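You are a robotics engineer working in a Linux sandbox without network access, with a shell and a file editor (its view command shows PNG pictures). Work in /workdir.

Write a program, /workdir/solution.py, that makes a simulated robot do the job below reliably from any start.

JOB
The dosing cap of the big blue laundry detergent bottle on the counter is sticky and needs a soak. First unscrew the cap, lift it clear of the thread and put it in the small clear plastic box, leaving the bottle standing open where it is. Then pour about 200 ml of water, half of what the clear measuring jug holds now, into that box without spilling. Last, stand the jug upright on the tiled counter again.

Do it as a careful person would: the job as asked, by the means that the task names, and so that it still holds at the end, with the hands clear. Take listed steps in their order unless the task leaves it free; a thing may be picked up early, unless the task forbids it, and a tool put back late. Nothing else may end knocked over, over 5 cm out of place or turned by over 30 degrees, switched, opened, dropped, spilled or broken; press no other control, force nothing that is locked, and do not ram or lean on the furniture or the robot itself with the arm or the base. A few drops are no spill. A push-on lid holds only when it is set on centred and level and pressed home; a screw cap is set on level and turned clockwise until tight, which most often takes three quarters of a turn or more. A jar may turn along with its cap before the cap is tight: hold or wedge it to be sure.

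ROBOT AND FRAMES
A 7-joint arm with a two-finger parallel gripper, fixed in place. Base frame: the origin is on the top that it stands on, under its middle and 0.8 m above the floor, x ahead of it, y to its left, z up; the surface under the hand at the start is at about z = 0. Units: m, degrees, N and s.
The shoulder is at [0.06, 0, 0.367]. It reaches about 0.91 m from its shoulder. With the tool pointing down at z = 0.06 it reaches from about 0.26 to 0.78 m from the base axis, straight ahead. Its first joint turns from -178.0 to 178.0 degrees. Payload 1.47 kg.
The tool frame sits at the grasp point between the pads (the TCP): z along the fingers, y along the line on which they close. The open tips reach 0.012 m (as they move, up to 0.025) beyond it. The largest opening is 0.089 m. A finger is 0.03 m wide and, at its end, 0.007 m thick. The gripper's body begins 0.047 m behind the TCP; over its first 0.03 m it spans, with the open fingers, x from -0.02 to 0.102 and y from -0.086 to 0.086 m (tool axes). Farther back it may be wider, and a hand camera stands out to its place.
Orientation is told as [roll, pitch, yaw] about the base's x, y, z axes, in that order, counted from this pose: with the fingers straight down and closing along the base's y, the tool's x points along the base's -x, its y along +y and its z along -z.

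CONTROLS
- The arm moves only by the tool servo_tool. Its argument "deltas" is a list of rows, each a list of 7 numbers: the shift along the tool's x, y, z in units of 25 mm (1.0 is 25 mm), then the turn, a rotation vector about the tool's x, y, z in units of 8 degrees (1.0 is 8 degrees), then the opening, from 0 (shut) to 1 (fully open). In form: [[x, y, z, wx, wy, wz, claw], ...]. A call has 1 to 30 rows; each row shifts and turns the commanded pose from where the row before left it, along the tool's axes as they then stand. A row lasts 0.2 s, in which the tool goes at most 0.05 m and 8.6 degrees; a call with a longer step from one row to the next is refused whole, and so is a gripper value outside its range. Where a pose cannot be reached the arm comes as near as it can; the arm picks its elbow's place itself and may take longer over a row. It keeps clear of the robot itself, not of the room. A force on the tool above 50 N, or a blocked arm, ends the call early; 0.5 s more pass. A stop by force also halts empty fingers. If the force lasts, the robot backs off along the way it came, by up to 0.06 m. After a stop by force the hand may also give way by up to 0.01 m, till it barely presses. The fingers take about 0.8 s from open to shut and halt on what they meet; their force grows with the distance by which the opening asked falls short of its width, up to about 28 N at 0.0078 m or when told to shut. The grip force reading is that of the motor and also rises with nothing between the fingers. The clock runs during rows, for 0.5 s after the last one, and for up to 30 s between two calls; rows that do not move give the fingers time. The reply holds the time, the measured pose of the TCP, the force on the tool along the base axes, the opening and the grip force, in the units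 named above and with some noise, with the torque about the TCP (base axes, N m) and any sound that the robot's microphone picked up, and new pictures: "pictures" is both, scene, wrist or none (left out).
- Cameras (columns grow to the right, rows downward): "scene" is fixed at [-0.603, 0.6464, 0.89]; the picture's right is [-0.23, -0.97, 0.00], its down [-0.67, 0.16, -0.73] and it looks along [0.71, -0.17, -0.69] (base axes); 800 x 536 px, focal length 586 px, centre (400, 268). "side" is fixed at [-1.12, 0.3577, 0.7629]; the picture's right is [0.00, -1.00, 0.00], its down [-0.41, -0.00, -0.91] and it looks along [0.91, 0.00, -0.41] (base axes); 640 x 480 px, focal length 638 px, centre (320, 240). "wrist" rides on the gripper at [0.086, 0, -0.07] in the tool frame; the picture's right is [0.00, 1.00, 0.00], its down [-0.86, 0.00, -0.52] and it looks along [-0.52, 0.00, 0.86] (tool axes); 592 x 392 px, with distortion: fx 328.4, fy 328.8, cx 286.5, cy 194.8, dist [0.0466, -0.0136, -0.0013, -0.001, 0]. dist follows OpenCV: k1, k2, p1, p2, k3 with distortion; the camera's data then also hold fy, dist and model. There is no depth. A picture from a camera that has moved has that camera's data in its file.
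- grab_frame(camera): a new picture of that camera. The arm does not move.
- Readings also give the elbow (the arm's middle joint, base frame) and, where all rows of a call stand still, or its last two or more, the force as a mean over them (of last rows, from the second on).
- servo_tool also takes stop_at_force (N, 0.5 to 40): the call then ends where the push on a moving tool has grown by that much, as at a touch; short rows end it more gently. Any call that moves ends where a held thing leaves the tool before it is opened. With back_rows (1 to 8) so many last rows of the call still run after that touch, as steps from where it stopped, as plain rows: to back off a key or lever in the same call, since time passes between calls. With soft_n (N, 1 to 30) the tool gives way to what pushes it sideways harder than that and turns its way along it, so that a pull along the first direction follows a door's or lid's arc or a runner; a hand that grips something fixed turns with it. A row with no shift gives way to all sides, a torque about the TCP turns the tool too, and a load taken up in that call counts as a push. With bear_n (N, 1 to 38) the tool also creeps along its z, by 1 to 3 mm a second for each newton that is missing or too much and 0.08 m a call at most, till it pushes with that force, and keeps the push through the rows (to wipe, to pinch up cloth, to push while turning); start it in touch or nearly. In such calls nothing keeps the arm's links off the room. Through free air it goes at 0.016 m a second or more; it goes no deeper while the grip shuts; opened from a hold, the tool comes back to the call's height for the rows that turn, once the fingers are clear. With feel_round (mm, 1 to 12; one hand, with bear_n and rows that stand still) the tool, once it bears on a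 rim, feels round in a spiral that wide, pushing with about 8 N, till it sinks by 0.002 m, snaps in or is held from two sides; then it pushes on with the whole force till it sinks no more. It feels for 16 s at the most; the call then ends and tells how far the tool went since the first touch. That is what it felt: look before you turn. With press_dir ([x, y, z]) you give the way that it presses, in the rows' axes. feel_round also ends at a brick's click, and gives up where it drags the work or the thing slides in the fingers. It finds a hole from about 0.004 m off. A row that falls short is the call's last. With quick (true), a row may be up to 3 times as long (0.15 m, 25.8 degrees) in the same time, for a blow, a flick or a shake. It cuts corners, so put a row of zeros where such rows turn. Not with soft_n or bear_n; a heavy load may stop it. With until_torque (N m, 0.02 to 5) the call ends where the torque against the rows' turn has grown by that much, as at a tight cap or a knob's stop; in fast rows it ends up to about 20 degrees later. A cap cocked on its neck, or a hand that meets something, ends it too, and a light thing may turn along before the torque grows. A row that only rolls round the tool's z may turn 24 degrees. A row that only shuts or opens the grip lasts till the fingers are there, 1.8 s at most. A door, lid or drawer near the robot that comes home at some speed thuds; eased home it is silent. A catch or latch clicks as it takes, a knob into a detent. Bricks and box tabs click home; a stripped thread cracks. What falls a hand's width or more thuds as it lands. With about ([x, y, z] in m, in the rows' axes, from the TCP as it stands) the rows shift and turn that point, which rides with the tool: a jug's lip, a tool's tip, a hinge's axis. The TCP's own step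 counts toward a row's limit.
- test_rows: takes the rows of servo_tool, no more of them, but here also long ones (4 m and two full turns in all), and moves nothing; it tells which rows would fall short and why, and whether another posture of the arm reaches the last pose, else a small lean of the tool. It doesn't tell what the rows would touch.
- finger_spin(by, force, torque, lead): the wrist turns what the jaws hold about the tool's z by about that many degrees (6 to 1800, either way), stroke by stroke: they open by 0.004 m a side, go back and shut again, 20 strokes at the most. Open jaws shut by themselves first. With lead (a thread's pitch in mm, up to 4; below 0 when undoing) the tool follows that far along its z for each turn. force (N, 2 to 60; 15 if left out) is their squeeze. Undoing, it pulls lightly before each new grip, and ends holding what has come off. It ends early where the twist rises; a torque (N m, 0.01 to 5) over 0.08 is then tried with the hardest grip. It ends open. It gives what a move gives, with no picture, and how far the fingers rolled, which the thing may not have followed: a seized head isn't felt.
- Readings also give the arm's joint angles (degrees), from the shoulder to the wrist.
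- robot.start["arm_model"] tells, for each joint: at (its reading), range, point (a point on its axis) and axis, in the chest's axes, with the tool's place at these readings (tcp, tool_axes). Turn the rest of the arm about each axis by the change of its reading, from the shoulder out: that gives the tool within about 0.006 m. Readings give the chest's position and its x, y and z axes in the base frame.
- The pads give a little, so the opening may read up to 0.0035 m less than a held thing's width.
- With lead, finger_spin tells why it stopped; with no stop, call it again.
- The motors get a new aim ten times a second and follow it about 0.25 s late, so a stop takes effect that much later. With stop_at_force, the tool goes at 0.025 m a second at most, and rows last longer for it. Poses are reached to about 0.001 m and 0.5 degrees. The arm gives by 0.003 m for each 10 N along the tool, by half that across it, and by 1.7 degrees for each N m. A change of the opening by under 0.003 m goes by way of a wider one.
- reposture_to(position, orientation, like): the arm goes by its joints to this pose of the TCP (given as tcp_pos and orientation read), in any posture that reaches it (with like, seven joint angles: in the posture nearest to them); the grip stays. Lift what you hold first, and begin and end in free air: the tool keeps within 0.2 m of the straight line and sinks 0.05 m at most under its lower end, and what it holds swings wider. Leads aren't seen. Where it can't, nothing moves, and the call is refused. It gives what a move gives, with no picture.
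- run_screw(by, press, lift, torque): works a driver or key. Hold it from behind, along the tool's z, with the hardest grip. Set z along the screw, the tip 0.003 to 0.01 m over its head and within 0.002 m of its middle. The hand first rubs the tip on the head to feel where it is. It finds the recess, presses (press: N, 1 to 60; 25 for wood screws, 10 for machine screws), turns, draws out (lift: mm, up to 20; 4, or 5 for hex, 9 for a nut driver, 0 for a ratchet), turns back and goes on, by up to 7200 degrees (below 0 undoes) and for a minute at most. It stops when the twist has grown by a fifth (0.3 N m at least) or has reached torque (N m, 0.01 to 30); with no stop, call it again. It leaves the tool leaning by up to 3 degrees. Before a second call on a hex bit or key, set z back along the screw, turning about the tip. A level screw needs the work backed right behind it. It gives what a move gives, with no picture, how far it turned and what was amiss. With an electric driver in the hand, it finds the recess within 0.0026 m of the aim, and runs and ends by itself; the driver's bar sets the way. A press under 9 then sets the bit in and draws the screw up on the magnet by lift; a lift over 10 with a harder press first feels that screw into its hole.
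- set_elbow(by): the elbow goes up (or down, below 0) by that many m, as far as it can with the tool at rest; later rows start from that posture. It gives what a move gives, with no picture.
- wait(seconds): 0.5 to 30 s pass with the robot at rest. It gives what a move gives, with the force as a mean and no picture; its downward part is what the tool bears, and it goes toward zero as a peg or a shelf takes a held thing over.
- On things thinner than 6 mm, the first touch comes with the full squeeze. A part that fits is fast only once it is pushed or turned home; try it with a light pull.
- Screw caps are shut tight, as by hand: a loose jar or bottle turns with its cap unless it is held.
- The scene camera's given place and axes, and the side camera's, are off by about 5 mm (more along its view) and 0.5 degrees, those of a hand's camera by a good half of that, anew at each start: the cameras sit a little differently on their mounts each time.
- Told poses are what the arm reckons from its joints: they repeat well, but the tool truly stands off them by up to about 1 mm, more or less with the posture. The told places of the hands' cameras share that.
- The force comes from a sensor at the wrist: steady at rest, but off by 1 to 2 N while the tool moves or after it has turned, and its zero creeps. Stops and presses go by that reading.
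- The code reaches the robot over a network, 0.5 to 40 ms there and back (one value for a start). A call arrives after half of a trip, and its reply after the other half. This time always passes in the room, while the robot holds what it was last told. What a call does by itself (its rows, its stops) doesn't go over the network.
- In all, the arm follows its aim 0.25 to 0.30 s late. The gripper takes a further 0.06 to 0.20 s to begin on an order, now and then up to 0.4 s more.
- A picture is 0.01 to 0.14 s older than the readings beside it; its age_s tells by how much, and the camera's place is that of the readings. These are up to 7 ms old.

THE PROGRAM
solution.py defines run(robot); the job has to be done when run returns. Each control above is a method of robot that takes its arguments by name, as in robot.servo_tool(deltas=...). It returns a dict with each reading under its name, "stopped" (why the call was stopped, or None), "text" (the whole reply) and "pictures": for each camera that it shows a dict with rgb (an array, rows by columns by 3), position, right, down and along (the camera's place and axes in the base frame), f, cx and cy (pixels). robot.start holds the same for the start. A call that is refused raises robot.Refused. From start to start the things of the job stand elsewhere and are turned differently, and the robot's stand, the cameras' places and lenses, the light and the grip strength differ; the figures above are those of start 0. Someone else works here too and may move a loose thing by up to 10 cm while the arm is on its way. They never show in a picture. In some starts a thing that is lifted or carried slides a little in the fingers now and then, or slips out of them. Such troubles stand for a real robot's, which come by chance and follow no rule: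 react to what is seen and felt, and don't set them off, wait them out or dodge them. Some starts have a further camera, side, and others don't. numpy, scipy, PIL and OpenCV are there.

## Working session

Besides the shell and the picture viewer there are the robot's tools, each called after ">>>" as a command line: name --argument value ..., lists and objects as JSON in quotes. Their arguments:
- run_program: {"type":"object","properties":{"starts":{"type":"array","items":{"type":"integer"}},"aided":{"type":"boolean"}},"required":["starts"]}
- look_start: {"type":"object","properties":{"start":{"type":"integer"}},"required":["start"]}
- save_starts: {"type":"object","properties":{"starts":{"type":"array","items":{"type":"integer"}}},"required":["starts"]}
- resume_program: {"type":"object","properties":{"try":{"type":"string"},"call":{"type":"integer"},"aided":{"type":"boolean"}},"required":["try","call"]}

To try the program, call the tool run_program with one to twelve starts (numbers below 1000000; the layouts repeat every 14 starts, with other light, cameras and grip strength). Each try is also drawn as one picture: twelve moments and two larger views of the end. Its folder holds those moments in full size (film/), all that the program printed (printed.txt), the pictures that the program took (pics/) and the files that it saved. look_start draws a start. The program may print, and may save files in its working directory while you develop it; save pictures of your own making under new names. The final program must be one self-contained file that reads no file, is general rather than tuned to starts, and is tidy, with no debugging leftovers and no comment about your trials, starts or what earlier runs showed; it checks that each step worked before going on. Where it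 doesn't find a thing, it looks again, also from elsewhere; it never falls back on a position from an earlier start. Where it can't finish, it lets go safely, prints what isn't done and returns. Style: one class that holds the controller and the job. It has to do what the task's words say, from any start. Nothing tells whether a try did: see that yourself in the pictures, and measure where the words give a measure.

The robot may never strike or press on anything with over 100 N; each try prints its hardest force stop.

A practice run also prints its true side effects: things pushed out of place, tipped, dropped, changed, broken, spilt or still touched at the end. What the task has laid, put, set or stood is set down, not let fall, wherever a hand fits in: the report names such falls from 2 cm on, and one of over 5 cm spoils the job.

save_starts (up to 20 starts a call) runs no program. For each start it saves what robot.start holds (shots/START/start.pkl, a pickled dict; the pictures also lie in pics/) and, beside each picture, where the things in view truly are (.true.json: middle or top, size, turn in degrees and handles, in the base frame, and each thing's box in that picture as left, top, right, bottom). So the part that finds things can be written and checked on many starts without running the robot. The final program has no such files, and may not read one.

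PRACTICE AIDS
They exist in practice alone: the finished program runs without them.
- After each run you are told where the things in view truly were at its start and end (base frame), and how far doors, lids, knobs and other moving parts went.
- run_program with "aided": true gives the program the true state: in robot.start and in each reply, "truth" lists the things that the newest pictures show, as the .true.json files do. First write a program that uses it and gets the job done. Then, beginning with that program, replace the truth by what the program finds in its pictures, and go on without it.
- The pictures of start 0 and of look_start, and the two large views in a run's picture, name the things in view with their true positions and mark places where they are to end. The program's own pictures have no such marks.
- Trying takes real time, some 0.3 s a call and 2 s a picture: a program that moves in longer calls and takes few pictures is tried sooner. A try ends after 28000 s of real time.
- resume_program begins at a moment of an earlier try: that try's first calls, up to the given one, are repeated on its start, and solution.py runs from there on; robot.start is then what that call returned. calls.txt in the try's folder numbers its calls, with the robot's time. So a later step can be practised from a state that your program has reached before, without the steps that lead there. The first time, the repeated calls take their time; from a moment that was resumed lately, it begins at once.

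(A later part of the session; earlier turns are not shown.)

>>> run_program --starts '[400,401,402,403,404,405,406,407,408,409,410,411]'

```text
start 400: the program ran to its end; ended at 206 s after 101 calls; force stops 0; side effects: none; picture: runs/036_start400/film.png
truly, at the start (base frame, m): laundry detergent middle [0.315, 0.147, 0.142], turned 125.0 degrees; lid middle [0.315, 0.147, 0.267], turned 124.0 degrees; clear plastic box middle [0.313, 0.347, 0.03], turned 12.0 degrees; measuring jug middle [0.692, 0.031, 0.073], turned -95.0 degrees; tiled counter top [0.65, 0.29, 0.0], turned 0.0 degrees; spray head middle [0.017, 0.469, 0.305], turned to 0.0 degrees (shut -25.0, open 30.0); tap gooseneck middle [0.006, 0.566, 0.404], turned to 0.0 degrees (shut -20.0, open 15.0); tap spout middle [-0.005, 0.66, 0.303], turned to 0.0 degrees (shut -70.0, open 70.0); tap lever middle [0.027, 0.66, 0.212], turned to 0.0 degrees (shut 0.0, open 90.0); bottle cap middle [0.483, 0.642, 0.319], turned -35.0 degrees
truly, at the end (base frame, m): laundry detergent middle [0.317, 0.146, 0.142], turned 131.0 degrees; lid middle [0.309, 0.366, 0.028], turned 86.0 degrees; clear plastic box middle [0.314, 0.347, 0.03], turned 12.0 degrees; measuring jug middle [0.692, 0.032, 0.073], turned -93.0 degrees; tiled counter top [0.65, 0.29, 0.0], turned 0.0 degrees; right insole heel middle [0.719, 0.181, 0.003], turned to 0.0 degrees (shut -75.0, open 75.0)
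truly, parts that move: spray head turns from -25 (shut) to 30 (open) degrees: 0 at the start, 0 to 0 on the way, 0 at the end; tap gooseneck turns from -20 (shut) to 15 (open) degrees: 0 at the start, 0 to 0 on the way, 0 at the end; tap spout turns from -70 (shut) to 70 (open) degrees: 0 at the start, 0 to 0 on the way, 0 at the end; tap lever turns from 0 (shut) to 90 (open) degrees: 0 at the start, 0 to 0 on the way, 0 at the end; right insole toe turns from -75 (shut) to 75 (open) degrees: -0 at the start, -0 to -0 on the way, -0 at the end; right insole heel turns from -75 (shut) to 75 (open) degrees: 0 at the start, 0 to 0 on the way, 0 at the end; dial turns from 0 (shut) to 355 (open) degrees: 0 at the start, 0 to 0 on the way, 0 at the end
Done: the cap soaks in about 197 ml and the jug stands again.

start 401: the program ran to its end; ended at 207 s after 101 calls; force stops 0; side effects: none; picture: runs/036_start401/film.png
truly, at the start (base frame, m): laundry detergent middle [0.379, 0.057, 0.142], turned 95.0 degrees; lid middle [0.379, 0.057, 0.267], turned 95.0 degrees; clear plastic box middle [0.313, 0.347, 0.03], turned 12.0 degrees; measuring jug middle [0.538, 0.245, 0.073], turned -72.0 degrees; tiled counter top [0.65, 0.29, 0.0], turned 0.0 degrees
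truly, at the end (base frame, m): laundry detergent middle [0.373, 0.056, 0.142], turned 104.0 degrees; lid middle [0.307, 0.366, 0.028], turned 76.0 degrees; clear plastic box middle [0.314, 0.347, 0.03], turned 12.0 degrees; measuring jug middle [0.538, 0.243, 0.073], turned -70.0 degrees; tiled counter top [0.65, 0.29, 0.0], turned 0.0 degrees; bottle cap middle [0.524, 0.554, 0.229], turned -50.0 degrees; bottle cap middle [0.483, 0.642, 0.319], turned -35.0 degrees; shoe soap bottle middle [0.524, 0.554, 0.117], turned -50.0 degrees
truly, parts that move: spray head turns from -25 (shut) to 30 (open) degrees: 0 at the start, 0 to 0 on the way, 0 at the end; tap gooseneck turns from -20 (shut) to 15 (open) degrees: 0 at the start, 0 to 0 on the way, 0 at the end; tap spout turns from -70 (shut) to 70 (open) degrees: 0 at the start, 0 to 0 on the way, 0 at the end; tap lever turns from 0 (shut) to 90 (open) degrees: 0 at the start, 0 to 0 on the way, 0 at the end; right insole toe turns from -75 (shut) to 75 (open) degrees: -0 at the start, -0 to -0 on the way, -0 at the end; right insole heel turns from -75 (shut) to 75 (open) degrees: 0 at the start, 0 to 0 on the way, 0 at the end
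Done: the cap soaks in about 207 ml and the jug stands again.

start 402: the program ran to its end; ended at 301 s after 146 calls; force stops 0; side effects: none; picture: runs/036_start402/film.png
truly, at the start (base frame, m): laundry detergent middle [0.581, 0.513, 0.142], turned 39.0 degrees; lid middle [0.581, 0.513, 0.267], turned 39.0 degrees; clear plastic box middle [0.66, 0.169, 0.03], turned -123.0 degrees; measuring jug middle [0.217, 0.141, 0.073], turned 6.0 degrees; tiled counter top [0.382, -0.028, 0.0], turned -135.0 degrees; right insole heel middle [0.256, 0.0, 0.003], turned to 0.0 degrees (shut -75.0, open 75.0); shoelace middle [0.207, -0.123, 0.002]; right insole middle [0.334, -0.072, 0.005], turned -43.0 degrees; shoelace middle [0.104, -0.224, 0.002]; right insole toe middle [0.408, -0.135, 0.002], turned to -0.0 degrees (shut -75.0, open 75.0); sponge middle [0.272, -0.293, 0.016]; dial middle [0.191, -0.332, 0.048], turned to 0.0 degrees (shut 0.0, open 355.0); kitchen timer middle [0.191, -0.332, 0.017], turned -145.0 degrees; yellow-green cloth middle [0.444, -0.243, 0.007], its own corners [[0.466, -0.126, 0.001], [0.324, -0.253, 0.001], [0.424, -0.358, 0.001], [0.563, -0.225, 0.005]], 70% lying open; tile cleaner bottle trigger middle [0.312, -0.391, 0.225], turned to -0.0 degrees (shut 0.0, open 20.0)
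truly, at the end (base frame, m): laundry detergent middle [0.578, 0.513, 0.142], turned 44.0 degrees; lid middle [0.676, 0.157, 0.028], turned 4.0 degrees; clear plastic box middle [0.66, 0.169, 0.03], turned -123.0 degrees; measuring jug middle [0.218, 0.141, 0.073], turned 7.0 degrees; tiled counter top [0.382, -0.028, 0.0], turned -135.0 degrees; right insole heel middle [0.256, 0.0, 0.003], turned to 0.0 degrees (shut -75.0, open 75.0); right insole middle [0.334, -0.072, 0.005], turned -43.0 degrees
truly, parts that move: right insole heel turns from -75 (shut) to 75 (open) degrees: 0 at the start, 0 to 0 on the way, 0 at the end; right insole toe turns from -75 (shut) to 75 (open) degrees: -0 at the start, -0 to -0 on the way, -0 at the end; dial turns from 0 (shut) to 355 (open) degrees: 0 at the start, 0 to 0 on the way, 0 at the end; tile cleaner bottle trigger turns from 0 (shut) to 20 (open) degrees: -0 at the start, -0 to -0 on the way, -0 at the end; spray head turns from -25 (shut) to 30 (open) degrees: 0 at the start, 0 to 0 on the way, 0 at the end; tap gooseneck turns from -20 (shut) to 15 (open) degrees: 0 at the start, 0 to 0 on the way, 0 at the end; tap lever turns from 0 (shut) to 90 (open) degrees: 0 at the start, 0 to 0 on the way, 0 at the end
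Done: the cap soaks in about 196 ml and the jug stands again.

start 403: the program ran to its end; ended at 233 s after 117 calls; force stops 0; side effects: none; picture: runs/036_start403/film.png
truly, at the start (base frame, m): laundry detergent middle [0.553, -0.039, 0.142], turned -96.0 degrees; lid middle [0.553, -0.039, 0.267], turned -96.0 degrees; clear plastic box middle [0.436, -0.297, 0.03], turned -168.0 degrees; measuring jug middle [0.204, -0.251, 0.073], turned 171.0 degrees; tiled counter top [0.1, -0.24, 0.0], turned 180.0 degrees
truly, at the end (base frame, m): laundry detergent middle [0.547, -0.041, 0.142], turned -87.0 degrees; lid middle [0.444, -0.314, 0.028], turned -100.0 degrees; clear plastic box middle [0.436, -0.298, 0.03], turned -168.0 degrees; measuring jug middle [0.203, -0.252, 0.073], turned 172.0 degrees; tiled counter top [0.1, -0.24, 0.0], turned 180.0 degrees; bottle cap middle [0.226, -0.504, 0.229], turned 130.0 degrees; bottle cap middle [0.267, -0.592, 0.319], turned 145.0 degrees; shoe soap bottle middle [0.226, -0.504, 0.117], turned 130.0 degrees; clear lid middle [0.441, -0.296, 0.002], turned -168.0 degrees
truly, parts that move: spray switch turns from 0 (shut) to 22 (open) degrees: -0 at the start, -0 to -0 on the way, -0 at the end; spray head turns from -25 (shut) to 30 (open) degrees: 0 at the start, 0 to 0 on the way, 0 at the end; tap gooseneck turns from -20 (shut) to 15 (open) degrees: 0 at the start, 0 to 0 on the way, 0 at the end; tap spout turns from -70 (shut) to 70 (open) degrees: 0 at the start, 0 to 0 on the way, 0 at the end; right insole toe turns from -75 (shut) to 75 (open) degrees: -0 at the start, -0 to -0 on the way, -0 at the end; right insole heel turns from -75 (shut) to 75 (open)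 degrees: 0 at the start, 0 to 0 on the way, 0 at the end; tile cleaner bottle trigger turns from 0 (shut) to 20 (open) degrees: -0 at the start, -0 to -0 on the way, -0 at the end
Done: the cap soaks in about 203 ml and the jug stands again.

start 404: the program ran to its end; ended at 277 s after 138 calls; force stops 0; side effects: none; picture: runs/036_start404/film.png
truly, at the start (base frame, m): laundry detergent middle [0.497, 0.038, 0.142], turned -171.0 degrees; lid middle [0.497, 0.038, 0.267], turned -171.0 degrees; clear plastic box middle [0.313, 0.347, 0.03], turned 12.0 degrees; measuring jug middle [0.461, 0.173, 0.073], turned 1.0 degrees; tiled counter top [0.65, 0.29, 0.0], turned 0.0 degrees
truly, at the end (base frame, m): laundry detergent middle [0.497, 0.037, 0.142], turned -168.0 degrees; lid middle [0.309, 0.366, 0.028], turned 164.0 degrees; clear plastic box middle [0.314, 0.348, 0.03], turned 12.0 degrees; measuring jug middle [0.46, 0.171, 0.073], turned -7.0 degrees; tiled counter top [0.65, 0.29, 0.0], turned 0.0 degrees; bottle cap middle [0.524, 0.554, 0.229], turned -50.0 degrees; clear lid middle [0.309, 0.346, 0.002], turned 12.0 degrees
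truly, parts that move: spray head turns from -25 (shut) to 30 (open) degrees: 0 at the start, 0 to 0 on the way, 0 at the end; tap gooseneck turns from -20 (shut) to 15 (open) degrees: 0 at the start, 0 to 0 on the way, 0 at the end; right insole heel turns from -75 (shut) to 75 (open) degrees: 0 at the start, 0 to 0 on the way, 0 at the end; tap spout turns from -70 (shut) to 70 (open) degrees: 0 at the start, 0 to 0 on the way, 0 at the end; tap lever turns from 0 (shut) to 90 (open) degrees: 0 at the start, 0 to 0 on the way, 0 at the end; right insole toe turns from -75 (shut) to 75 (open) degrees: -0 at the start, -0 to -0 on the way, -0 at the end
Done: the cap soaks in about 205 ml and the jug stands again.

start 405: the program ran to its end; ended at 337 s after 171 calls; force stops 0; side effects: none; picture: runs/036_start405/film.png
truly, at the start (base frame, m): laundry detergent middle [0.439, 0.032, 0.142], turned -21.0 degrees; lid middle [0.439, 0.032, 0.267], turned -21.0 degrees; clear plastic box middle [0.313, 0.347, 0.03], turned 12.0 degrees; measuring jug middle [0.723, 0.04, 0.073], turned -21.0 degrees; tiled counter top [0.65, 0.29, 0.0], turned 0.0 degrees
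truly, at the end (base frame, m): laundry detergent middle [0.44, 0.034, 0.142], turned -18.0 degrees; lid middle [0.311, 0.364, 0.028], turned -37.0 degrees; clear plastic box middle [0.314, 0.347, 0.03], turned 12.0 degrees; measuring jug middle [0.725, 0.038, 0.073], turned -24.0 degrees; tiled counter top [0.65, 0.29, 0.0], turned 0.0 degrees; right insole heel middle [0.719, 0.181, 0.003], turned to 0.0 degrees (shut -75.0, open 75.0)
truly, parts that move: spray head turns from -25 (shut) to 30 (open) degrees: 0 at the start, 0 to 0 on the way, 0 at the end; tap gooseneck turns from -20 (shut) to 15 (open) degrees: 0 at the start, 0 to 0 on the way, 0 at the end; right insole heel turns from -75 (shut) to 75 (open) degrees: 0 at the start, 0 to 0 on the way, 0 at the end; tap spout turns from -70 (shut) to 70 (open) degrees: 0 at the start, 0 to 0 on the way, 0 at the end; tap lever turns from 0 (shut) to 90 (open) degrees: 0 at the start, 0 to 0 on the way, 0 at the end; right insole toe turns from -75 (shut) to 75 (open) degrees: -0 at the start, -0 to -0 on the way, -0 at the end
Done: the cap soaks in about 192 ml and the jug stands again.

start 406: the program ran to its end; ended at 205 s after 106 calls; force stops 0; side effects: none; picture: runs/036_start406/film.png
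truly, at the start (base frame, m): laundry detergent middle [0.08, 0.755, 0.142], turned 124.0 degrees; lid middle [0.08, 0.755, 0.267], turned 124.0 degrees; clear plastic box middle [0.297, 0.586, 0.03], turned -78.0 degrees; measuring jug middle [0.169, 0.389, 0.073], turned -78.0 degrees; tiled counter top [0.24, 0.25, 0.0], turned -90.0 degrees
truly, at the end (base frame, m): laundry detergent middle [0.078, 0.757, 0.142], turned 134.0 degrees; lid middle [0.313, 0.594, 0.028], turned 71.0 degrees; clear plastic box middle [0.298, 0.587, 0.03], turned -78.0 degrees; measuring jug middle [0.168, 0.39, 0.073], turned -77.0 degrees; tiled counter top [0.24, 0.25, 0.0], turned -90.0 degrees; bottle cap middle [0.504, 0.376, 0.229], turned -140.0 degrees; bottle cap middle [0.592, 0.417, 0.319], turned -125.0 degrees; right insole heel middle [0.131, 0.181, 0.003], turned to 0.0 degrees (shut -75.0, open 75.0)
truly, parts that move: spray head turns from -25 (shut) to 30 (open) degrees: 0 at the start, 0 to 0 on the way, 0 at the end; tap gooseneck turns from -20 (shut) to 15 (open) degrees: 0 at the start, 0 to 0 on the way, 0 at the end; right insole toe turns from -75 (shut) to 75 (open) degrees: -0 at the start, -0 to -0 on the way, -0 at the end; tap lever turns from 0 (shut) to 90 (open) degrees: 0 at the start, 0 to 0 on the way, 0 at the end; right insole heel turns from -75 (shut) to 75 (open) degrees: 0 at the start, 0 to 0 on the way, 0 at the end
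Done: the cap soaks in about 206 ml and the jug stands again.

start 407: the program ran to its end; ended at 211 s after 103 calls; force stops 0; side effects: none; picture: runs/036_start407/film.png
truly, at the start (base frame, m): laundry detergent middle [0.669, 0.053, 0.142], turned 139.0 degrees; lid middle [0.669, 0.053, 0.267], turned 139.0 degrees; clear plastic box middle [0.437, -0.297, 0.03], turned -168.0 degrees; measuring jug middle [0.209, -0.229, 0.073], turned 30.0 degrees; tiled counter top [0.1, -0.24, 0.0], turned -180.0 degrees
truly, at the end (base frame, m): laundry detergent middle [0.67, 0.054, 0.142], turned 142.0 degrees; lid middle [0.445, -0.316, 0.028], turned 125.0 degrees; clear plastic box middle [0.437, -0.297, 0.03], turned -168.0 degrees; measuring jug middle [0.209, -0.229, 0.073], turned 26.0 degrees; tiled counter top [0.1, -0.24, 0.0], turned -180.0 degrees; bottle cap middle [0.226, -0.504, 0.229], turned 130.0 degrees; bottle cap middle [0.267, -0.592, 0.319], turned 145.0 degrees; shoe soap bottle middle [0.226, -0.504, 0.117], turned 130.0 degrees
truly, parts that move: spray head turns from -25 (shut) to 30 (open) degrees: 0 at the start, 0 to 0 on the way, 0 at the end; tap gooseneck turns from -20 (shut) to 15 (open) degrees: 0 at the start, 0 to 0 on the way, 0 at the end; tap spout turns from -70 (shut) to 70 (open) degrees: 0 at the start, 0 to 0 on the way, 0 at the end; tap lever turns from 0 (shut) to 90 (open) degrees: 0 at the start, 0 to 0 on the way, 0 at the end; right insole toe turns from -75 (shut) to 75 (open) degrees: -0 at the start, -0 to -0 on the way, -0 at the end; right insole heel turns from -75 (shut) to 75 (open) degrees: 0 at the start, 0 to 0 on the way, 0 at the end
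Done: the cap soaks in about 202 ml and the jug stands again.

start 408: the program ran to its end; ended at 248 s after 125 calls; force stops 0; side effects: none; picture: runs/036_start408/film.png
truly, at the start (base frame, m): laundry detergent middle [0.008, 0.861, 0.142], turned 26.0 degrees; lid middle [0.008, 0.861, 0.267], turned 26.0 degrees; clear plastic box middle [0.347, 0.586, 0.03], turned -78.0 degrees; measuring jug middle [0.121, 0.406, 0.073], turned -1.0 degrees; tiled counter top [0.29, 0.25, 0.0], turned -90.0 degrees
truly, at the end (base frame, m): laundry detergent middle [0.008, 0.866, 0.142], turned 37.0 degrees; lid middle [0.37, 0.578, 0.028], turned 23.0 degrees; clear plastic box middle [0.348, 0.587, 0.03], turned -78.0 degrees; measuring jug middle [0.12, 0.404, 0.073], turned -2.0 degrees; tiled counter top [0.29, 0.25, 0.0], turned -90.0 degrees
truly, parts that move: spray switch turns from 0 (shut) to 22 (open) degrees: -0 at the start, -0 to -0 on the way, -0 at the end; spray head turns from -25 (shut) to 30 (open) degrees: 0 at the start, 0 to 0 on the way, 0 at the end; tap gooseneck turns from -20 (shut) to 15 (open) degrees: 0 at the start, 0 to 0 on the way, 0 at the end; left insole heel turns from -75 (shut) to 75 (open) degrees: -2.6 at the start, -2.6 to -2.6 on the way, -2.6 at the end; right insole toe turns from -75 (shut) to 75 (open) degrees: -0 at the start, -0 to -0 on the way, -0 at the end; right insole heel turns from -75 (shut) to 75 (open) degrees: 0 at the start, 0 to 0 on the way, 0 at the end
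Done: the cap soaks in about 210 ml and the jug stands again.

start 409: the program ran to its end; ended at 209 s after 102 calls; force stops 0; side effects: none; picture: runs/036_start409/film.png
truly, at the start (base frame, m): laundry detergent middle [0.259, 0.137, 0.142], turned 141.0 degrees; lid middle [0.259, 0.137, 0.267], turned 141.0 degrees; clear plastic box middle [0.313, 0.347, 0.03], turned 12.0 degrees; measuring jug middle [0.628, 0.082, 0.073], turned -87.0 degrees; tiled counter top [0.65, 0.29, 0.0], turned 0.0 degrees
truly, at the end (base frame, m): laundry detergent middle [0.255, 0.134, 0.142], turned 149.0 degrees; lid middle [0.309, 0.365, 0.028], turned 96.0 degrees; clear plastic box middle [0.314, 0.348, 0.03], turned 12.0 degrees; measuring jug middle [0.629, 0.081, 0.073], turned -85.0 degrees; tiled counter top [0.65, 0.29, 0.0], turned 0.0 degrees; right insole heel middle [0.719, 0.181, 0.003], turned to 0.0 degrees (shut -75.0, open 75.0)
truly, parts that move: spray head turns from -25 (shut) to 30 (open) degrees: 0 at the start, 0 to 0 on the way, 0 at the end; tap gooseneck turns from -20 (shut) to 15 (open) degrees: 0 at the start, 0 to 0 on the way, 0 at the end; tap spout turns from -70 (shut) to 70 (open) degrees: 0 at the start, 0 to 0 on the way, 0 at the end; tap lever turns from 0 (shut) to 90 (open) degrees: 0 at the start, 0 to 0 on the way, 0 at the end; right insole toe turns from -75 (shut) to 75 (open) degrees: -0 at the start, -0 to -0 on the way, -0 at the end; right insole heel turns from -75 (shut) to 75 (open) degrees: 0 at the start, 0 to 0 on the way, 0 at the end
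Done: the cap soaks in about 195 ml and the jug stands again.

start 410: the program ran to its end; ended at 205 s after 100 calls; force stops 0; side effects: none; picture: runs/036_start410/film.png
truly, at the start (base frame, m): laundry detergent middle [0.363, 0.414, 0.142], turned -22.0 degrees; lid middle [0.363, 0.414, 0.267], turned -22.0 degrees; clear plastic box middle [0.66, 0.169, 0.03], turned -123.0 degrees; measuring jug middle [0.24, 0.227, 0.073], turned -117.0 degrees; tiled counter top [0.382, -0.028, 0.0], turned -135.0 degrees
truly, at the end (base frame, m): laundry detergent middle [0.364, 0.41, 0.142], turned -16.0 degrees; lid middle [0.679, 0.161, 0.028], turned -43.0 degrees; clear plastic box middle [0.66, 0.169, 0.03], turned -123.0 degrees; measuring jug middle [0.24, 0.226, 0.073], turned -115.0 degrees; tiled counter top [0.382, -0.028, 0.0], turned -135.0 degrees
truly, parts that move: spray head turns from -25 (shut) to 30 (open) degrees: 0 at the start, 0 to 0 on the way, 0 at the end; tap gooseneck turns from -20 (shut) to 15 (open) degrees: 0 at the start, 0 to 0 on the way, 0 at the end; tap spout turns from -70 (shut) to 70 (open) degrees: 0 at the start, 0 to 0 on the way, 0 at the end; tap lever turns from 0 (shut) to 90 (open) degrees: 0 at the start, 0 to 0 on the way, 0 at the end; right insole toe turns from -75 (shut) to 75 (open) degrees: -0 at the start, -0 to -0 on the way, -0 at the end; right insole heel turns from -75 (shut) to 75 (open) degrees: 0 at the start, 0 to 0 on the way, 0 at the end
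Done: the cap soaks in about 223 ml and the jug stands again.

start 411: the program ran to its end; ended at 268 s after 127 calls; force stops 0; side effects: none; picture: runs/036_start411/film.png
truly, at the start (base frame, m): laundry detergent middle [0.133, 0.345, 0.142], turned 59.0 degrees; lid middle [0.133, 0.345, 0.267], turned 59.0 degrees; clear plastic box middle [0.347, 0.186, 0.03], turned -78.0 degrees; measuring jug middle [0.089, -0.228, 0.073], turned 108.0 degrees; tiled counter top [0.29, -0.15, 0.0], turned -90.0 degrees; bottle cap middle [0.554, -0.024, 0.229], turned -140.0 degrees; bottle cap middle [0.642, 0.017, 0.319], turned -125.0 degrees
truly, at the end (base frame, m): laundry detergent middle [0.135, 0.34, 0.142], turned 70.0 degrees; lid middle [0.365, 0.194, 0.028], turned 61.0 degrees; clear plastic box middle [0.348, 0.186, 0.03], turned -78.0 degrees; measuring jug middle [0.089, -0.23, 0.073], turned 108.0 degrees; tiled counter top [0.29, -0.15, 0.0], turned -90.0 degrees; right insole heel middle [0.181, -0.219, 0.003], turned to 0.0 degrees (shut -75.0, open 75.0); shoelace middle [0.233, -0.341, 0.002]
truly, parts that move: tap gooseneck turns from -20 (shut) to 15 (open) degrees: 0 at the start, 0 to 0 on the way, 0 at the end; spray head turns from -25 (shut) to 30 (open) degrees: 0 at the start, 0 to 0 on the way, 0 at the end; tap spout turns from -70 (shut) to 70 (open) degrees: 0 at the start, 0 to 0 on the way, 0 at the end; tile cleaner bottle trigger turns from 0 (shut) to 20 (open) degrees: -0 at the start, -0 to -0 on the way, -0 at the end; right insole toe turns from -75 (shut) to 75 (open) degrees: -0 at the start, -0 to -0 on the way, -0 at the end; tap lever turns from 0 (shut) to 90 (open) degrees: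 0 at the start, 0 to 0 on the way, 0 at the end; right insole heel turns from -75 (shut) to 75 (open) degrees: 0 at the start, 0 to 0 on the way, 0 at the end; dial turns from 0 (shut) to 355 (open) degrees: 0 at the start, 0 to 0 on the way, 0 at the end
Done: the cap soaks in about 211 ml and the jug stands again.
```

```bash
cd /workdir; ls runs | tail -15; ls runs/036_start405; cat runs/036_start405/printed.txt; echo; cut -c1-160 runs/036_start405/calls.txt | head -180
```

```text
034_start314
034_start316
035_start309
036_start400
036_start401
036_start402
036_start403
036_start404
036_start405
036_start406
036_start407
036_start408
036_start409
036_start410
036_start411
calls.txt
film
film.png
pics
printed.txt
solution.py
Done: the cap soaks in about 192 ml and the jug stands again.

1 0.1 s grab_frame
2 1.2 s grab_frame
3 2.1 s grab_frame
4 3.4 s grab_frame
5 4.6 s grab_frame
6 6.3 s grab_frame
7 8.8 s servo_tool
8 12.3 s reposture_to
9 13.4 s servo_tool
10 13.4 s grab_frame
11 16.4 s reposture_to
12 17.6 s servo_tool
13 17.6 s grab_frame
14 21.0 s servo_tool
15 21.0 s grab_frame
16 25.8 s servo_tool
17 25.8 s grab_frame
18 30.1 s servo_tool
19 30.1 s grab_frame
20 31.9 s servo_tool
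21 34.2 s servo_tool
22 34.3 s grab_frame
23 36.6 s servo_tool
24 39.6 s servo_tool
25 41.3 s servo_tool
26 43.0 s servo_tool
27 46.0 s servo_tool
28 47.1 s servo_tool
29 48.8 s servo_tool
30 48.8 s grab_frame
31 51.0 s servo_tool
32 57.4 s servo_tool
33 59.1 s servo_tool
34 65.5 s servo_tool
35 67.1 s servo_tool
36 73.4 s servo_tool
37 76.2 s servo_tool
38 77.5 s servo_tool
39 81.1 s reposture_to
40 83.0 s servo_tool
41 83.0 s grab_frame
42 85.3 s servo_tool
43 89.4 s servo_tool
44 90.3 s servo_tool
45 92.5 s servo_tool
46 93.6 s servo_tool
47 95.8 s servo_tool
48 95.8 s grab_frame
49 98.2 s servo_tool
50 100.7 s reposture_to
51 101.8 s servo_tool
52 101.8 s grab_frame
53 103.8 s servo_tool
54 105.3 s reposture_to
55 106.9 s servo_tool
56 106.9 s grab_frame
57 109.5 s servo_tool
58 109.5 s grab_frame
59 111.0 s grab_frame
60 115.3 s servo_tool
61 117.0 s servo_tool
62 117.0 s grab_frame
63 119.6 s servo_tool
64 120.3 s servo_tool
65 123.6 s servo_tool
66 124.7 s wait
67 126.0 s servo_tool
68 127.9 s servo_tool
69 129.0 s wait
70 133.0 s servo_tool
71 137.9 s servo_tool
72 137.9 s grab_frame
73 139.8 s grab_frame
74 140.3 s grab_frame
75 140.9 s grab_frame
76 146.4 s servo_tool
77 148.9 s servo_tool
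78 148.9 s grab_frame
79 152.8 s servo_tool
80 154.7 s servo_tool
81 155.8 s servo_tool
82 157.7 s servo_tool
83 159.3 s servo_tool
84 161.1 s servo_tool
85 161.1 s grab_frame
86 163.8 s servo_tool
87 163.9 s grab_frame
88 167.4 s servo_tool
89 169.4 s reposture_to
90 171.6 s reposture_to
91 173.5 s servo_tool
92 173.5 s grab_frame
93 174.0 s grab_frame
94 177.9 s servo_tool
95 180.0 s reposture_to
96 181.4 s reposture_to
97 184.1 s servo_tool
98 184.1 s grab_frame
99 186.5 s servo_tool
100 189.7 s servo_tool
101 190.8 s wait
102 191.9 s servo_tool
103 193.8 s servo_tool
104 194.9 s wait
105 198.8 s servo_tool
106 203.8 s servo_tool
107 203.8 s grab_frame
108 205.7 s grab_frame
109 206.1 s grab_frame
110 206.7 s grab_frame
111 212.5 s servo_tool
112 215.0 s servo_tool
113 215.0 s grab_frame
114 218.7 s servo_tool
115 220.9 s servo_tool
116 222.0 s servo_tool
117 223.9 s servo_tool
118 225.4 s servo_tool
119 227.4 s servo_tool
120 227.4 s grab_frame
121 230.3 s servo_tool
122 230.3 s grab_frame
123 234.1 s servo_tool
124 235.8 s reposture_to
125 237.0 s servo_tool
126 237.0 s grab_frame
127 237.6 s grab_frame
128 241.5 s servo_tool
129 243.6 s reposture_to
130 244.9 s reposture_to
131 247.6 s servo_tool
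132 247.6 s grab_frame
133 250.3 s servo_tool
134 253.4 s servo_tool
135 254.5 s wait
136 255.9 s servo_tool
137 257.8 s servo_tool
138 258.9 s wait
139 262.8 s servo_tool
140 267.8 s servo_tool
141 267.8 s grab_frame
142 269.9 s grab_frame
143 270.5 s grab_frame
144 271.1 s grab_frame
145 275.4 s servo_tool
146 275.4 s grab_frame
147 278.9 s servo_tool
148 280.0 s wait
149 286.5 s servo_tool
150 287.5 s servo_tool
151 291.0 s wait
152 291.0 s grab_frame
153 295.3 s servo_tool
154 300.8 s wait
155 300.8 s grab_frame
156 305.4 s servo_tool
157 305.4 s grab_frame
158 311.2 s servo_tool
159 316.1 s servo_tool
160 318.7 s servo_tool
161 318.7 s grab_frame
162 322.5 s servo_tool
163 324.6 s servo_tool
164 325.7 s servo_tool
165 327.5 s servo_tool
166 328.8 s servo_tool
167 330.4 s servo_tool
168 330.4 s grab_frame
169 333.1 s servo_tool
170 333.1 s grab_frame
171 336.8 s servo_tool
```

```bash
cd /workdir; wc solution.py; cat solution.py | head -400
```

```text
 1412  7977 67081 solution.py
"""Unscrew the detergent cap, put it in the clear box and pour half of the jug's water over it."""

import itertools

import cv2
import numpy as np
from scipy import ndimage, optimize
from scipy.spatial.transform import Rotation

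STEPS = ("unscrew the cap", "put the cap in the box", "pour the water",
         "stand the jug on the counter", "draw the hand back")

# Lengths are in m and angles in degrees. A pose is a 4 x 4 matrix in the base frame; the place
# of a thing that stands on the counter is (x, y, yaw).
DOWN = np.diag([-1.0, 1.0, -1.0, 1.0])
FULL_OPENING = 0.089
TRAVEL_HEIGHT = 0.40
LOOKOUT_HEIGHT = 0.46
CLOSE_HEIGHT = 0.28

CAP_RADIUS = 0.029
CAP_HEIGHT = 0.040
CAP_TOP = 0.287
CAP_EDGE = (0.0273, 0.285)
CAP_GRIP_DEPTH = 0.012
CAP_OPENING = 0.075
THREAD_PITCH = 0.004
THREAD_TURN = 300

BOX_HALF = (0.055, 0.082)
BOX_RIM = 0.056
BOX_FLOOR = 0.006

# The jug's frame sits under its axis, with x towards the handle and the spout on the other side.
JUG_HEIGHT = 0.145
JUG_FOOT_RADIUS = 0.050
JUG_RIM_RADIUS = 0.060
JUG_TAPER = (JUG_RIM_RADIUS - JUG_FOOT_RADIUS) / JUG_HEIGHT
JUG_WALL = 0.002
JUG_FLOOR = 0.004
JUG_LIP = np.array([-0.073, 0.0, JUG_HEIGHT])
PINCH_HEIGHT = 0.113
PINCH_OPENING = 0.034
WATER_ML = 400.0
POUR_ML = 200.0
POUR_HEAD = 2.85  # The flow dies down while the water still stands this much tilt over the lip.

# For each thing: the height to look at, and the score from which a sighting counts as sure.
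LOOK_AT = {"bottle": 0.2, "box": 0.03, "jug": 0.1, "cap": 0.03}
SURE = {"bottle": 0.85, "box": 0.39, "jug": 0.27, "cap": 0.8, "held jug": 0.34}

# An upright block is (x, y, yaw, half length, half width, corner radius, top).
PLATE = (0.005, 0.047, 0.0, 0.137, 0.175, 0.0, 0.102)
COLUMN = (0.06, 0.0, 0.0, 0.064, 0.064, 0.064, 0.45)
POST = (-0.095, 0.175, 0.0, 0.035, 0.035, 0.035, 1.0)
# Balls (x, y, z, radius) that cover the wrist, the gripper's body and its camera, in tool axes.
HAND_BALLS = np.array([
    (0, 0, -0.25, 0.055), (0, 0, -0.19, 0.048), (0, 0, -0.14, 0.048),
    (0, 0.028, -0.085, 0.04), (0, -0.028, -0.085, 0.04), (-0.04, 0, -0.095, 0.025),
    (0.086, 0, -0.072, 0.027), (0.055, 0, -0.115, 0.02),
])
# The outline of a fully open finger as the hand's camera sees it, in tool axes.
FINGER_OUTLINE = np.array([
    (-0.0143, 0.0444, -0.018), (-0.0143, 0.0444, 0.011), (0.0135, 0.0444, 0.011),
    (0.0142, 0.0465, 0.012), (0.0142, 0.0526, 0.012), (0.0142, 0.0526, -0.0045),
    (0.0142, 0.0537, -0.0055), (0.0142, 0.0537, -0.027),
])


def shift(x=0.0, y=0.0, z=0.0):
    pose = np.tile(np.eye(4), (*np.broadcast(x, y, z).shape, 1, 1))
    pose[..., 0, 3], pose[..., 1, 3], pose[..., 2, 3] = x, y, z
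    return pose


def turn(axis, degrees):
    i, j = {"x": (1, 2), "y": (2, 0), "z": (0, 1)}[axis]
    pose = np.tile(np.eye(4), (*np.shape(degrees), 1, 1))
    pose[..., i, i] = pose[..., j, j] = np.cos(np.radians(degrees))
    pose[..., j, i] = np.sin(np.radians(degrees))
    pose[..., i, j] = -pose[..., j, i]
    return pose


def standing(place, z=0.0):
    x, y, yaw = np.transpose(place)
    return shift(x, y, z) @ turn("z", yaw)


def transform(pose, points):
    return np.asarray(points) @ pose[:3, :3].T + pose[:3, 3]


def wrap(degrees):
    return (degrees + 180.0) % 360.0 - 180.0


def bearing(vector):
    return np.degrees(np.arctan2(vector[..., 1], vector[..., 0]))


def gap(a, b):
    """Distance and angle between two poses."""
    angle = Rotation.from_matrix(a[:3, :3].T @ b[:3, :3]).magnitude()
    return np.linalg.norm(a[:3, 3] - b[:3, 3]), np.degrees(angle)


def apart(a, b):
    """The distance between two places."""
    return np.hypot(a[0] - b[0], a[1] - b[1])


def blend(a, b, share):
    """The pose that lies a share of the straight way from a to b."""
    twist = Rotation.from_matrix(a[:3, :3].T @ b[:3, :3]).as_rotvec()
    pose = a + share * (b - a)
    pose[:3, :3] = a[:3, :3] @ Rotation.from_rotvec(share * twist).as_matrix()
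    return pose


def resample(poses, step, spin, ease=False):
    """Poses along a path, without its first one, at most step and spin apart."""
    lengths = [max(d / step, a / spin, 1e-6) for d, a in map(gap, poses[:-1], poses[1:])]
    marks = np.r_[0.0, np.cumsum(lengths)]
    count = int(np.ceil(marks[-1])) + (2 if ease else 0)
    speed = np.ones(count)
    if ease:
        speed = np.minimum(np.minimum(np.arange(1, count + 1), np.arange(count, 0, -1)), 3)
    path = []
    for mark in np.cumsum(speed) / speed.sum() * marks[-1]:
        k = min(np.searchsorted(marks, mark) - 1, len(lengths) - 1)
        path.append(blend(poses[k], poses[k + 1], (mark - marks[k]) / lengths[k]))
    return path


def block_distance(points, block):
    x, y, yaw, half_x, half_y, corner, top = block
    local = transform(np.linalg.inv(standing((x, y, yaw))), points)
    out = np.abs(local[..., :2]) - (half_x - corner, half_y - corner)
    side = np.linalg.norm(np.maximum(out, 0), axis=-1) + np.minimum(out.max(-1), 0) - corner
    over = local[..., 2] - top
    return np.where((side > 0) & (over > 0), np.hypot(side, over), np.maximum(side, over))


def hull_distance(points, corners):
    """How far points lie outside the convex hull of some corners, seen from above."""
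    hull = cv2.convexHull(np.float32(corners))[:, 0].astype(float)
    distance, inside = np.inf, len(hull) > 2
    for a, b in zip(hull, np.roll(hull, -1, 0)):
        edge, offset = b - a, points[..., :2] - a
        along = np.clip(offset @ edge / max(edge @ edge, 1e-9), 0, 1)
        distance = np.minimum(distance, np.linalg.norm(offset - along[..., None] * edge, axis=-1))
        inside = inside & (edge[0] * offset[..., 1] - edge[1] * offset[..., 0] >= 0)
    return np.where(inside, 0.0, distance)


def jug_radius(z):
    return JUG_FOOT_RADIUS + JUG_TAPER * z


def pinch_poses(holds):
    """The tool's poses in the jug's frame for grips on its wall.

    A hold is the bearing and the height of the pads' middle on the jug, the hand's lean along
    the wall, the pads' give outwards and in roll, and the way that the hand faces (90 or -90).
    """
    around, height, lean, give, roll, facing = np.transpose(holds)
    return (turn("z", around) @ shift(jug_radius(height) - 0.0035 + give, 0, height)
            @ turn("y", np.degrees(JUG_TAPER) + roll) @ turn("z", facing) @ turn("y", lean)
            @ DOWN @ shift(z=-0.01))


def jug_balls(pinch, sag=0.0):
    """Small balls over the held jug's wall, spout and handle, in tool axes."""
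    wall = [(jug_radius(z) * np.cos(a), jug_radius(z) * np.sin(a), z, 0.002)
            for z in np.linspace(-sag, JUG_HEIGHT, 3) for a in np.radians(range(0, 360, 30))]
    front = [(-jug_radius(z), 0, z, 0.002) for z in (0.025, 0.05, 0.095, 0.12)]
    handle = [(0.094, 0, z, 0.012) for z in (0.035, 0.08, 0.13)]
    balls = np.array(wall + front + handle + [(*JUG_LIP, 0.002)])
    return np.c_[transform(np.linalg.inv(pinch), balls[:, :3]), balls[:, 3]]


def water_kept(tilt):
    """The ml that stay in the jug when it is tilted towards its spout."""
    z = np.linspace(JUG_FLOOR, JUG_HEIGHT, 300)
    radius = jug_radius(z) - JUG_WALL
    shore = -JUG_LIP[0] - JUG_WALL - (JUG_HEIGHT - z) / np.tan(np.radians(tilt))
    c = np.clip(shore / radius, -1, 1)
    return 1e6 * np.mean(radius ** 2 * (np.arccos(c) - c * np.sqrt(1 - c * c))) * (z[-1] - z[0])


def tilt_keeping(ml):
    return optimize.brentq(lambda tilt: water_kept(tilt) - ml, 20, 85)


def water_below(level):
    """The ml in the upright jug when it is filled to a height."""
    low, high = jug_radius(JUG_FLOOR) - JUG_WALL, jug_radius(level) - JUG_WALL
    return 1e6 * np.pi * (level - JUG_FLOOR) * (low * low + low * high + high * high) / 3


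def water_level(ml):
    return optimize.brentq(lambda level: water_below(level) - ml, 0, JUG_HEIGHT)


def edge_map(image, faintest):
    """An image's slopes, scaled so that weak and strong edges both peak near 1."""
    slope = np.dstack([cv2.Scharr(image, -1, *way) for way in ((1, 0), (0, 1))]) / 32
    peak = cv2.dilate(np.linalg.norm(slope, axis=2), np.ones((5, 5)))
    return slope / (peak + faintest)[..., None]


def make_view(picture, mount=(0.0,) * 6):
    """A picture's camera with the maps that the searches use; mount corrects the camera's pose."""
    pose = np.eye(4)
    pose[:3] = np.transpose([picture[key] for key in ("right", "down", "along", "position")])
    lens = np.array([[picture["f"], 0, picture["cx"] - 0.5],
                     [0, picture.get("fy", picture["f"]), picture["cy"] - 0.5], [0, 0, 1]])
    rgb = cv2.GaussianBlur(np.float32(picture["rgb"]), (0, 0), 0.8) + 6
    light = np.log(rgb.mean(2))
    tint = cv2.GaussianBlur(np.log(rgb) - light[..., None], (0, 0), 1.0)
    plain = (light > np.median(light)) & (np.ptp(tint, axis=2) < np.median(np.ptp(tint, axis=2)))
    tint -= np.median(tint[plain], 0) if plain.any() else 0
    red, green, blue = tint.transpose(2, 0, 1)
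    shade, colour = light - np.percentile(light, 90), np.ptp(tint, axis=2)
    edges, teal = edge_map(np.exp(shade), 0.007), (green + blue) / 2 - red
    pale = np.float32((colour < 0.25) & (shade > -1.0))
    bluish = (blue - red > 0.45) & (blue - green > 0.25) & (green - red > 0.08)
    brownish = (red > green) & (green > blue)
    return {"pose": pose @ small_moves([mount])[0], "lens": lens,
            "dist": np.array(picture.get("dist", [0.0] * 5)),
            "edges": edges, "pale edges": edges * cv2.dilate(pale, None)[..., None],
            "teal": teal, "teal edges": edge_map(teal, 0.006),
            "blue": bluish, "murk": (1 - pale) * ~bluish,
            "vivid": np.float32((colour > 0.3) & ~bluish & ~brownish & (shade > -2))}


def project(view, points):
    """Pixel columns and rows of points; those out of sight land off the picture."""
    local = transform(np.linalg.inv(view["pose"]), points)
    depth = np.maximum(local[..., 2], 1e-4)
    x, y = np.clip(local[..., 0] / depth, -1.4, 1.4), np.clip(local[..., 1] / depth, -1.4, 1.4)
    k1, k2, p1, p2, k3 = view["dist"]
    r2 = x * x + y * y
    gain = 1 + r2 * (k1 + r2 * (k2 + r2 * k3)) + 2 * (p1 * y + p2 * x)
    (fx, _, cx), (_, fy, cy), _ = view["lens"]
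    return np.stack([fx * (x * gain + p2 * r2) + cx, fy * (y * gain + p1 * r2) + cy], -1)


def unproject(view, pixels, z):
    """Where the rays of some pixels meet the level z; far off if they don't."""
    flat = cv2.undistortPoints(np.float64(pixels).reshape(-1, 1, 2), view["lens"], view["dist"])
    rays = np.c_[flat[:, 0], np.ones(len(flat))] @ view["pose"][:3, :3].T
    eye = view["pose"][:3, 3]
    return eye[:2] + rays[:, :2] * (z - eye[2]) / np.minimum(rays[:, 2:], -1e-3)


def sample(image, pixels):
    values = cv2.remap(image, np.float32(pixels).reshape(-1, pixels.shape[-2], 2), None,
                       cv2.INTER_LINEAR)
    return values.reshape(pixels.shape[:-1] + image.shape[2:])


def dashes(*lines, spacing=0.006):
    """An outline: short dashes, each a pair of points, along some polylines."""
    found = []
    for line in map(np.array, lines):
        marks = np.r_[0, np.cumsum(np.linalg.norm(np.diff(line, axis=0), axis=1))]
        steps = np.linspace(0, marks[-1], max(round(marks[-1] / spacing), 1) + 1)
        points = np.transpose([np.interp(steps, marks, column) for column in line.T])
        found.append(np.stack([points[:-1], points[1:]], 1))
    return np.vstack(found)


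def loop(half_x, half_y, corner, z):
    """A level rectangle with round corners, as a closed polyline."""
    angles = np.radians(np.r_[2.5:360:5, 2.5])
    rays = np.c_[np.cos(angles), np.sin(angles)]
    centres = np.sign(rays) * (half_x - corner, half_y - corner)
    return np.c_[centres + corner * rays, [z] * len(rays)]


def circle(radius, z):
    return loop(radius, radius, radius, z)


def jug_rim():
    """The outer and the inner edge of the jug's rim with its spout."""
    angles = np.arange(-180, 181, 2)
    ring = np.c_[-np.cos(np.radians(angles)), np.sin(np.radians(angles)), 0 * angles]
    spout = np.interp(abs(angles), (0, 3, 10, 15, 20, 25, 32), (12.3, 11.7, 7.5, 4.5, 2.4, 1, 0))
    return dashes(*[ring * (radius + spout[:, None] / 1000) + (0, 0, JUG_HEIGHT - 0.0005)
                    for radius in (JUG_RIM_RADIUS, JUG_RIM_RADIUS - 0.0024)], spacing=0.003)


def jug_handle():
    bend = [(0.062, 0.135), (0.083, 0.135), (0.092, 0.131), (0.096, 0.122)]
    top = [[(x, y, z) for x, z in bend] for y in (-0.0108, 0.0108)]
    end = [(0.099, -0.008, 0.127), (0.099, 0.008, 0.127)]
    bar = [[(x, y, 0.122), (x - 0.003, y, 0.03)] for x in (0.091, 0.099) for y in (-0.01, 0.01)]
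    return np.vstack([dashes(*top, end, spacing=0.003), dashes(*bar, spacing=0.012)])


def flanks(view, pose, low, high):
    """The two lines that bound a round thing between two (radius, z) as a camera sees it."""
    eye = transform(np.linalg.inv(pose), view["pose"][:3, 3])
    radius = low[0] + (high[0] - low[0]) * (eye[2] - low[1]) / (high[1] - low[1])
    if np.hypot(*eye[:2]) < 1.3 * radius:
        return []
    spread = np.degrees(np.arccos(radius / np.hypot(*eye[:2])))
    return [transform(turn("z", bearing(eye) + side), [(r, 0, z) for r, z in (low, high)])
            for side in (-spread, spread)]


def crossings(view, ends, layer):
    """The picture's slope across and along some dashes."""
    pixels = project(view, ends)
    along = pixels[..., 1, :] - pixels[..., 0, :]
    along /= np.linalg.norm(along, axis=-1, keepdims=True) + 1e-9
    edge = sample(view[layer], pixels.mean(-2))
    return edge[..., 0] * along[..., 1] - edge[..., 1] * along[..., 0], (edge * along).sum(-1)


def edge_match(view, outline, poses, layer="pale edges"):
    """How well an outline lies on the picture's edges (0 to 1), for each of some poses."""
    points = outline.reshape(-1, 3) @ poses[:, :3, :3].transpose(0, 2, 1) + poses[:, None, :3, 3]
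    across, along = crossings(view, points.reshape(len(poses), -1, 2, 3), layer)
    return np.maximum(np.abs(across) - 2 * np.abs(along), 0).mean(1)


def shore_match(view, poses, levels):
    """How well the water's edge fits, for poses of the jug and water levels on its axis."""
    rays, up, foot = circle(1.0, 0.0), poses[:, 2, :3], JUG_FOOT_RADIUS - JUG_WALL
    slope = up @ rays.T
    z = (up[:, 2:] * levels[:, None] - foot * slope) / (up[:, 2:] + JUG_TAPER * slope)
    shore = foot * rays + z[..., None] * (JUG_TAPER * rays + (0, 0, 1))
    shore = shore @ poses[:, :3, :3].transpose(0, 2, 1) + poses[:, None, :3, 3]
    across, along = crossings(view, np.stack([shore[:, :-1], shore[:, 1:]], 2), "teal edges")
    on_wall = (z[:, 1:] > 2 * JUG_FLOOR) & (z[:, 1:] < 0.8 * JUG_HEIGHT)
    return (np.maximum(across - np.abs(along), 0) * on_wall).mean(1)


def climb(score, start, steps, spans, rounds=4):
    """The best values near a start and their score, by ever finer grids."""
    best, steps = np.array(start, float), np.array(steps, float)
    for _ in range(rounds):
        grid = best + steps * list(itertools.product(*[sorted(range(-n, n + 1), key=abs)
                                                       for n in spans]))
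        scores = np.concatenate([score(grid[k:k + 500]) for k in range(0, len(grid), 500)])
        best, steps, spans = grid[np.argmax(scores)], steps / 2, np.minimum(spans, 2)
    return best, scores.max()


def best_of(sightings):
    return max(sightings, key=lambda sighting: sighting[1], default=(None, 0.0))


def evolve(score, middle, spans):
    """The best values within some spans and their score, where they lie on a narrow ridge."""
    dice = np.random.default_rng(0)
    pool = dice.uniform(-1, 1, (4000, len(middle)))
    pool[:1500, :3] *= 0.2
    scores = np.concatenate([score(middle + part * spans) for part in np.split(pool, 8)])
    for keep in np.geomspace(200, 20, 30).astype(int):
        best = np.argsort(-scores)[:keep]
        a, b, c = pool[dice.choice(best, (3, 400))]
        tries = np.clip(a + dice.uniform(0.05, 0.7, (400, 1)) * (b - c), -1, 1)
        pool = np.vstack([pool[best], tries])
        scores = np.r_[scores[best], score(middle + tries * spans)]
    return middle + pool[np.argmax(scores)] * spans, scores.max()


def small_moves(values):
    """Poses from rows of a shift and a rotation vector."""
    values = np.asarray(values)
    poses = np.tile(np.eye(4), (len(values), 1, 1))
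    poses[:, :3, :3] = Rotation.from_rotvec(values[:, 3:], degrees=True).as_matrix()
    poses[:, :3, 3] = values[:, :3]
    return poses


def murk(view, spots, z):
    """The share of dark or coloured pixels where a clear thing would stand."""
    patch = np.array([(x, y, z) for x in np.linspace(-0.035, 0.035, 5)
                      for y in np.linspace(-0.035, 0.035, 5)])
    return sample(view["murk"], project(view, spots[:, None] * (1, 1, 0) + patch)).mean(1)


def search(view, outline, yaws, centre, reach, count=4):
    """Likely places of a clear thing within reach of a centre, from its level outlines."""
    cell, ways, rim = 0.004, 12, 30
    size = 2 * int(reach / cell) + 1
    corner = np.array(centre[:2]) - cell * (size // 2)
    strength = np.linalg.norm(view["pale edges"], axis=2)
    rows, columns = np.nonzero(strength > 0.35)
    if not len(rows):
        return []
    pixels, strength = np.c_[columns, rows], strength[rows, columns]
    onward = pixels + view["pale edges"][rows, columns, ::-1] * (1, -1)
    votes = {}
```

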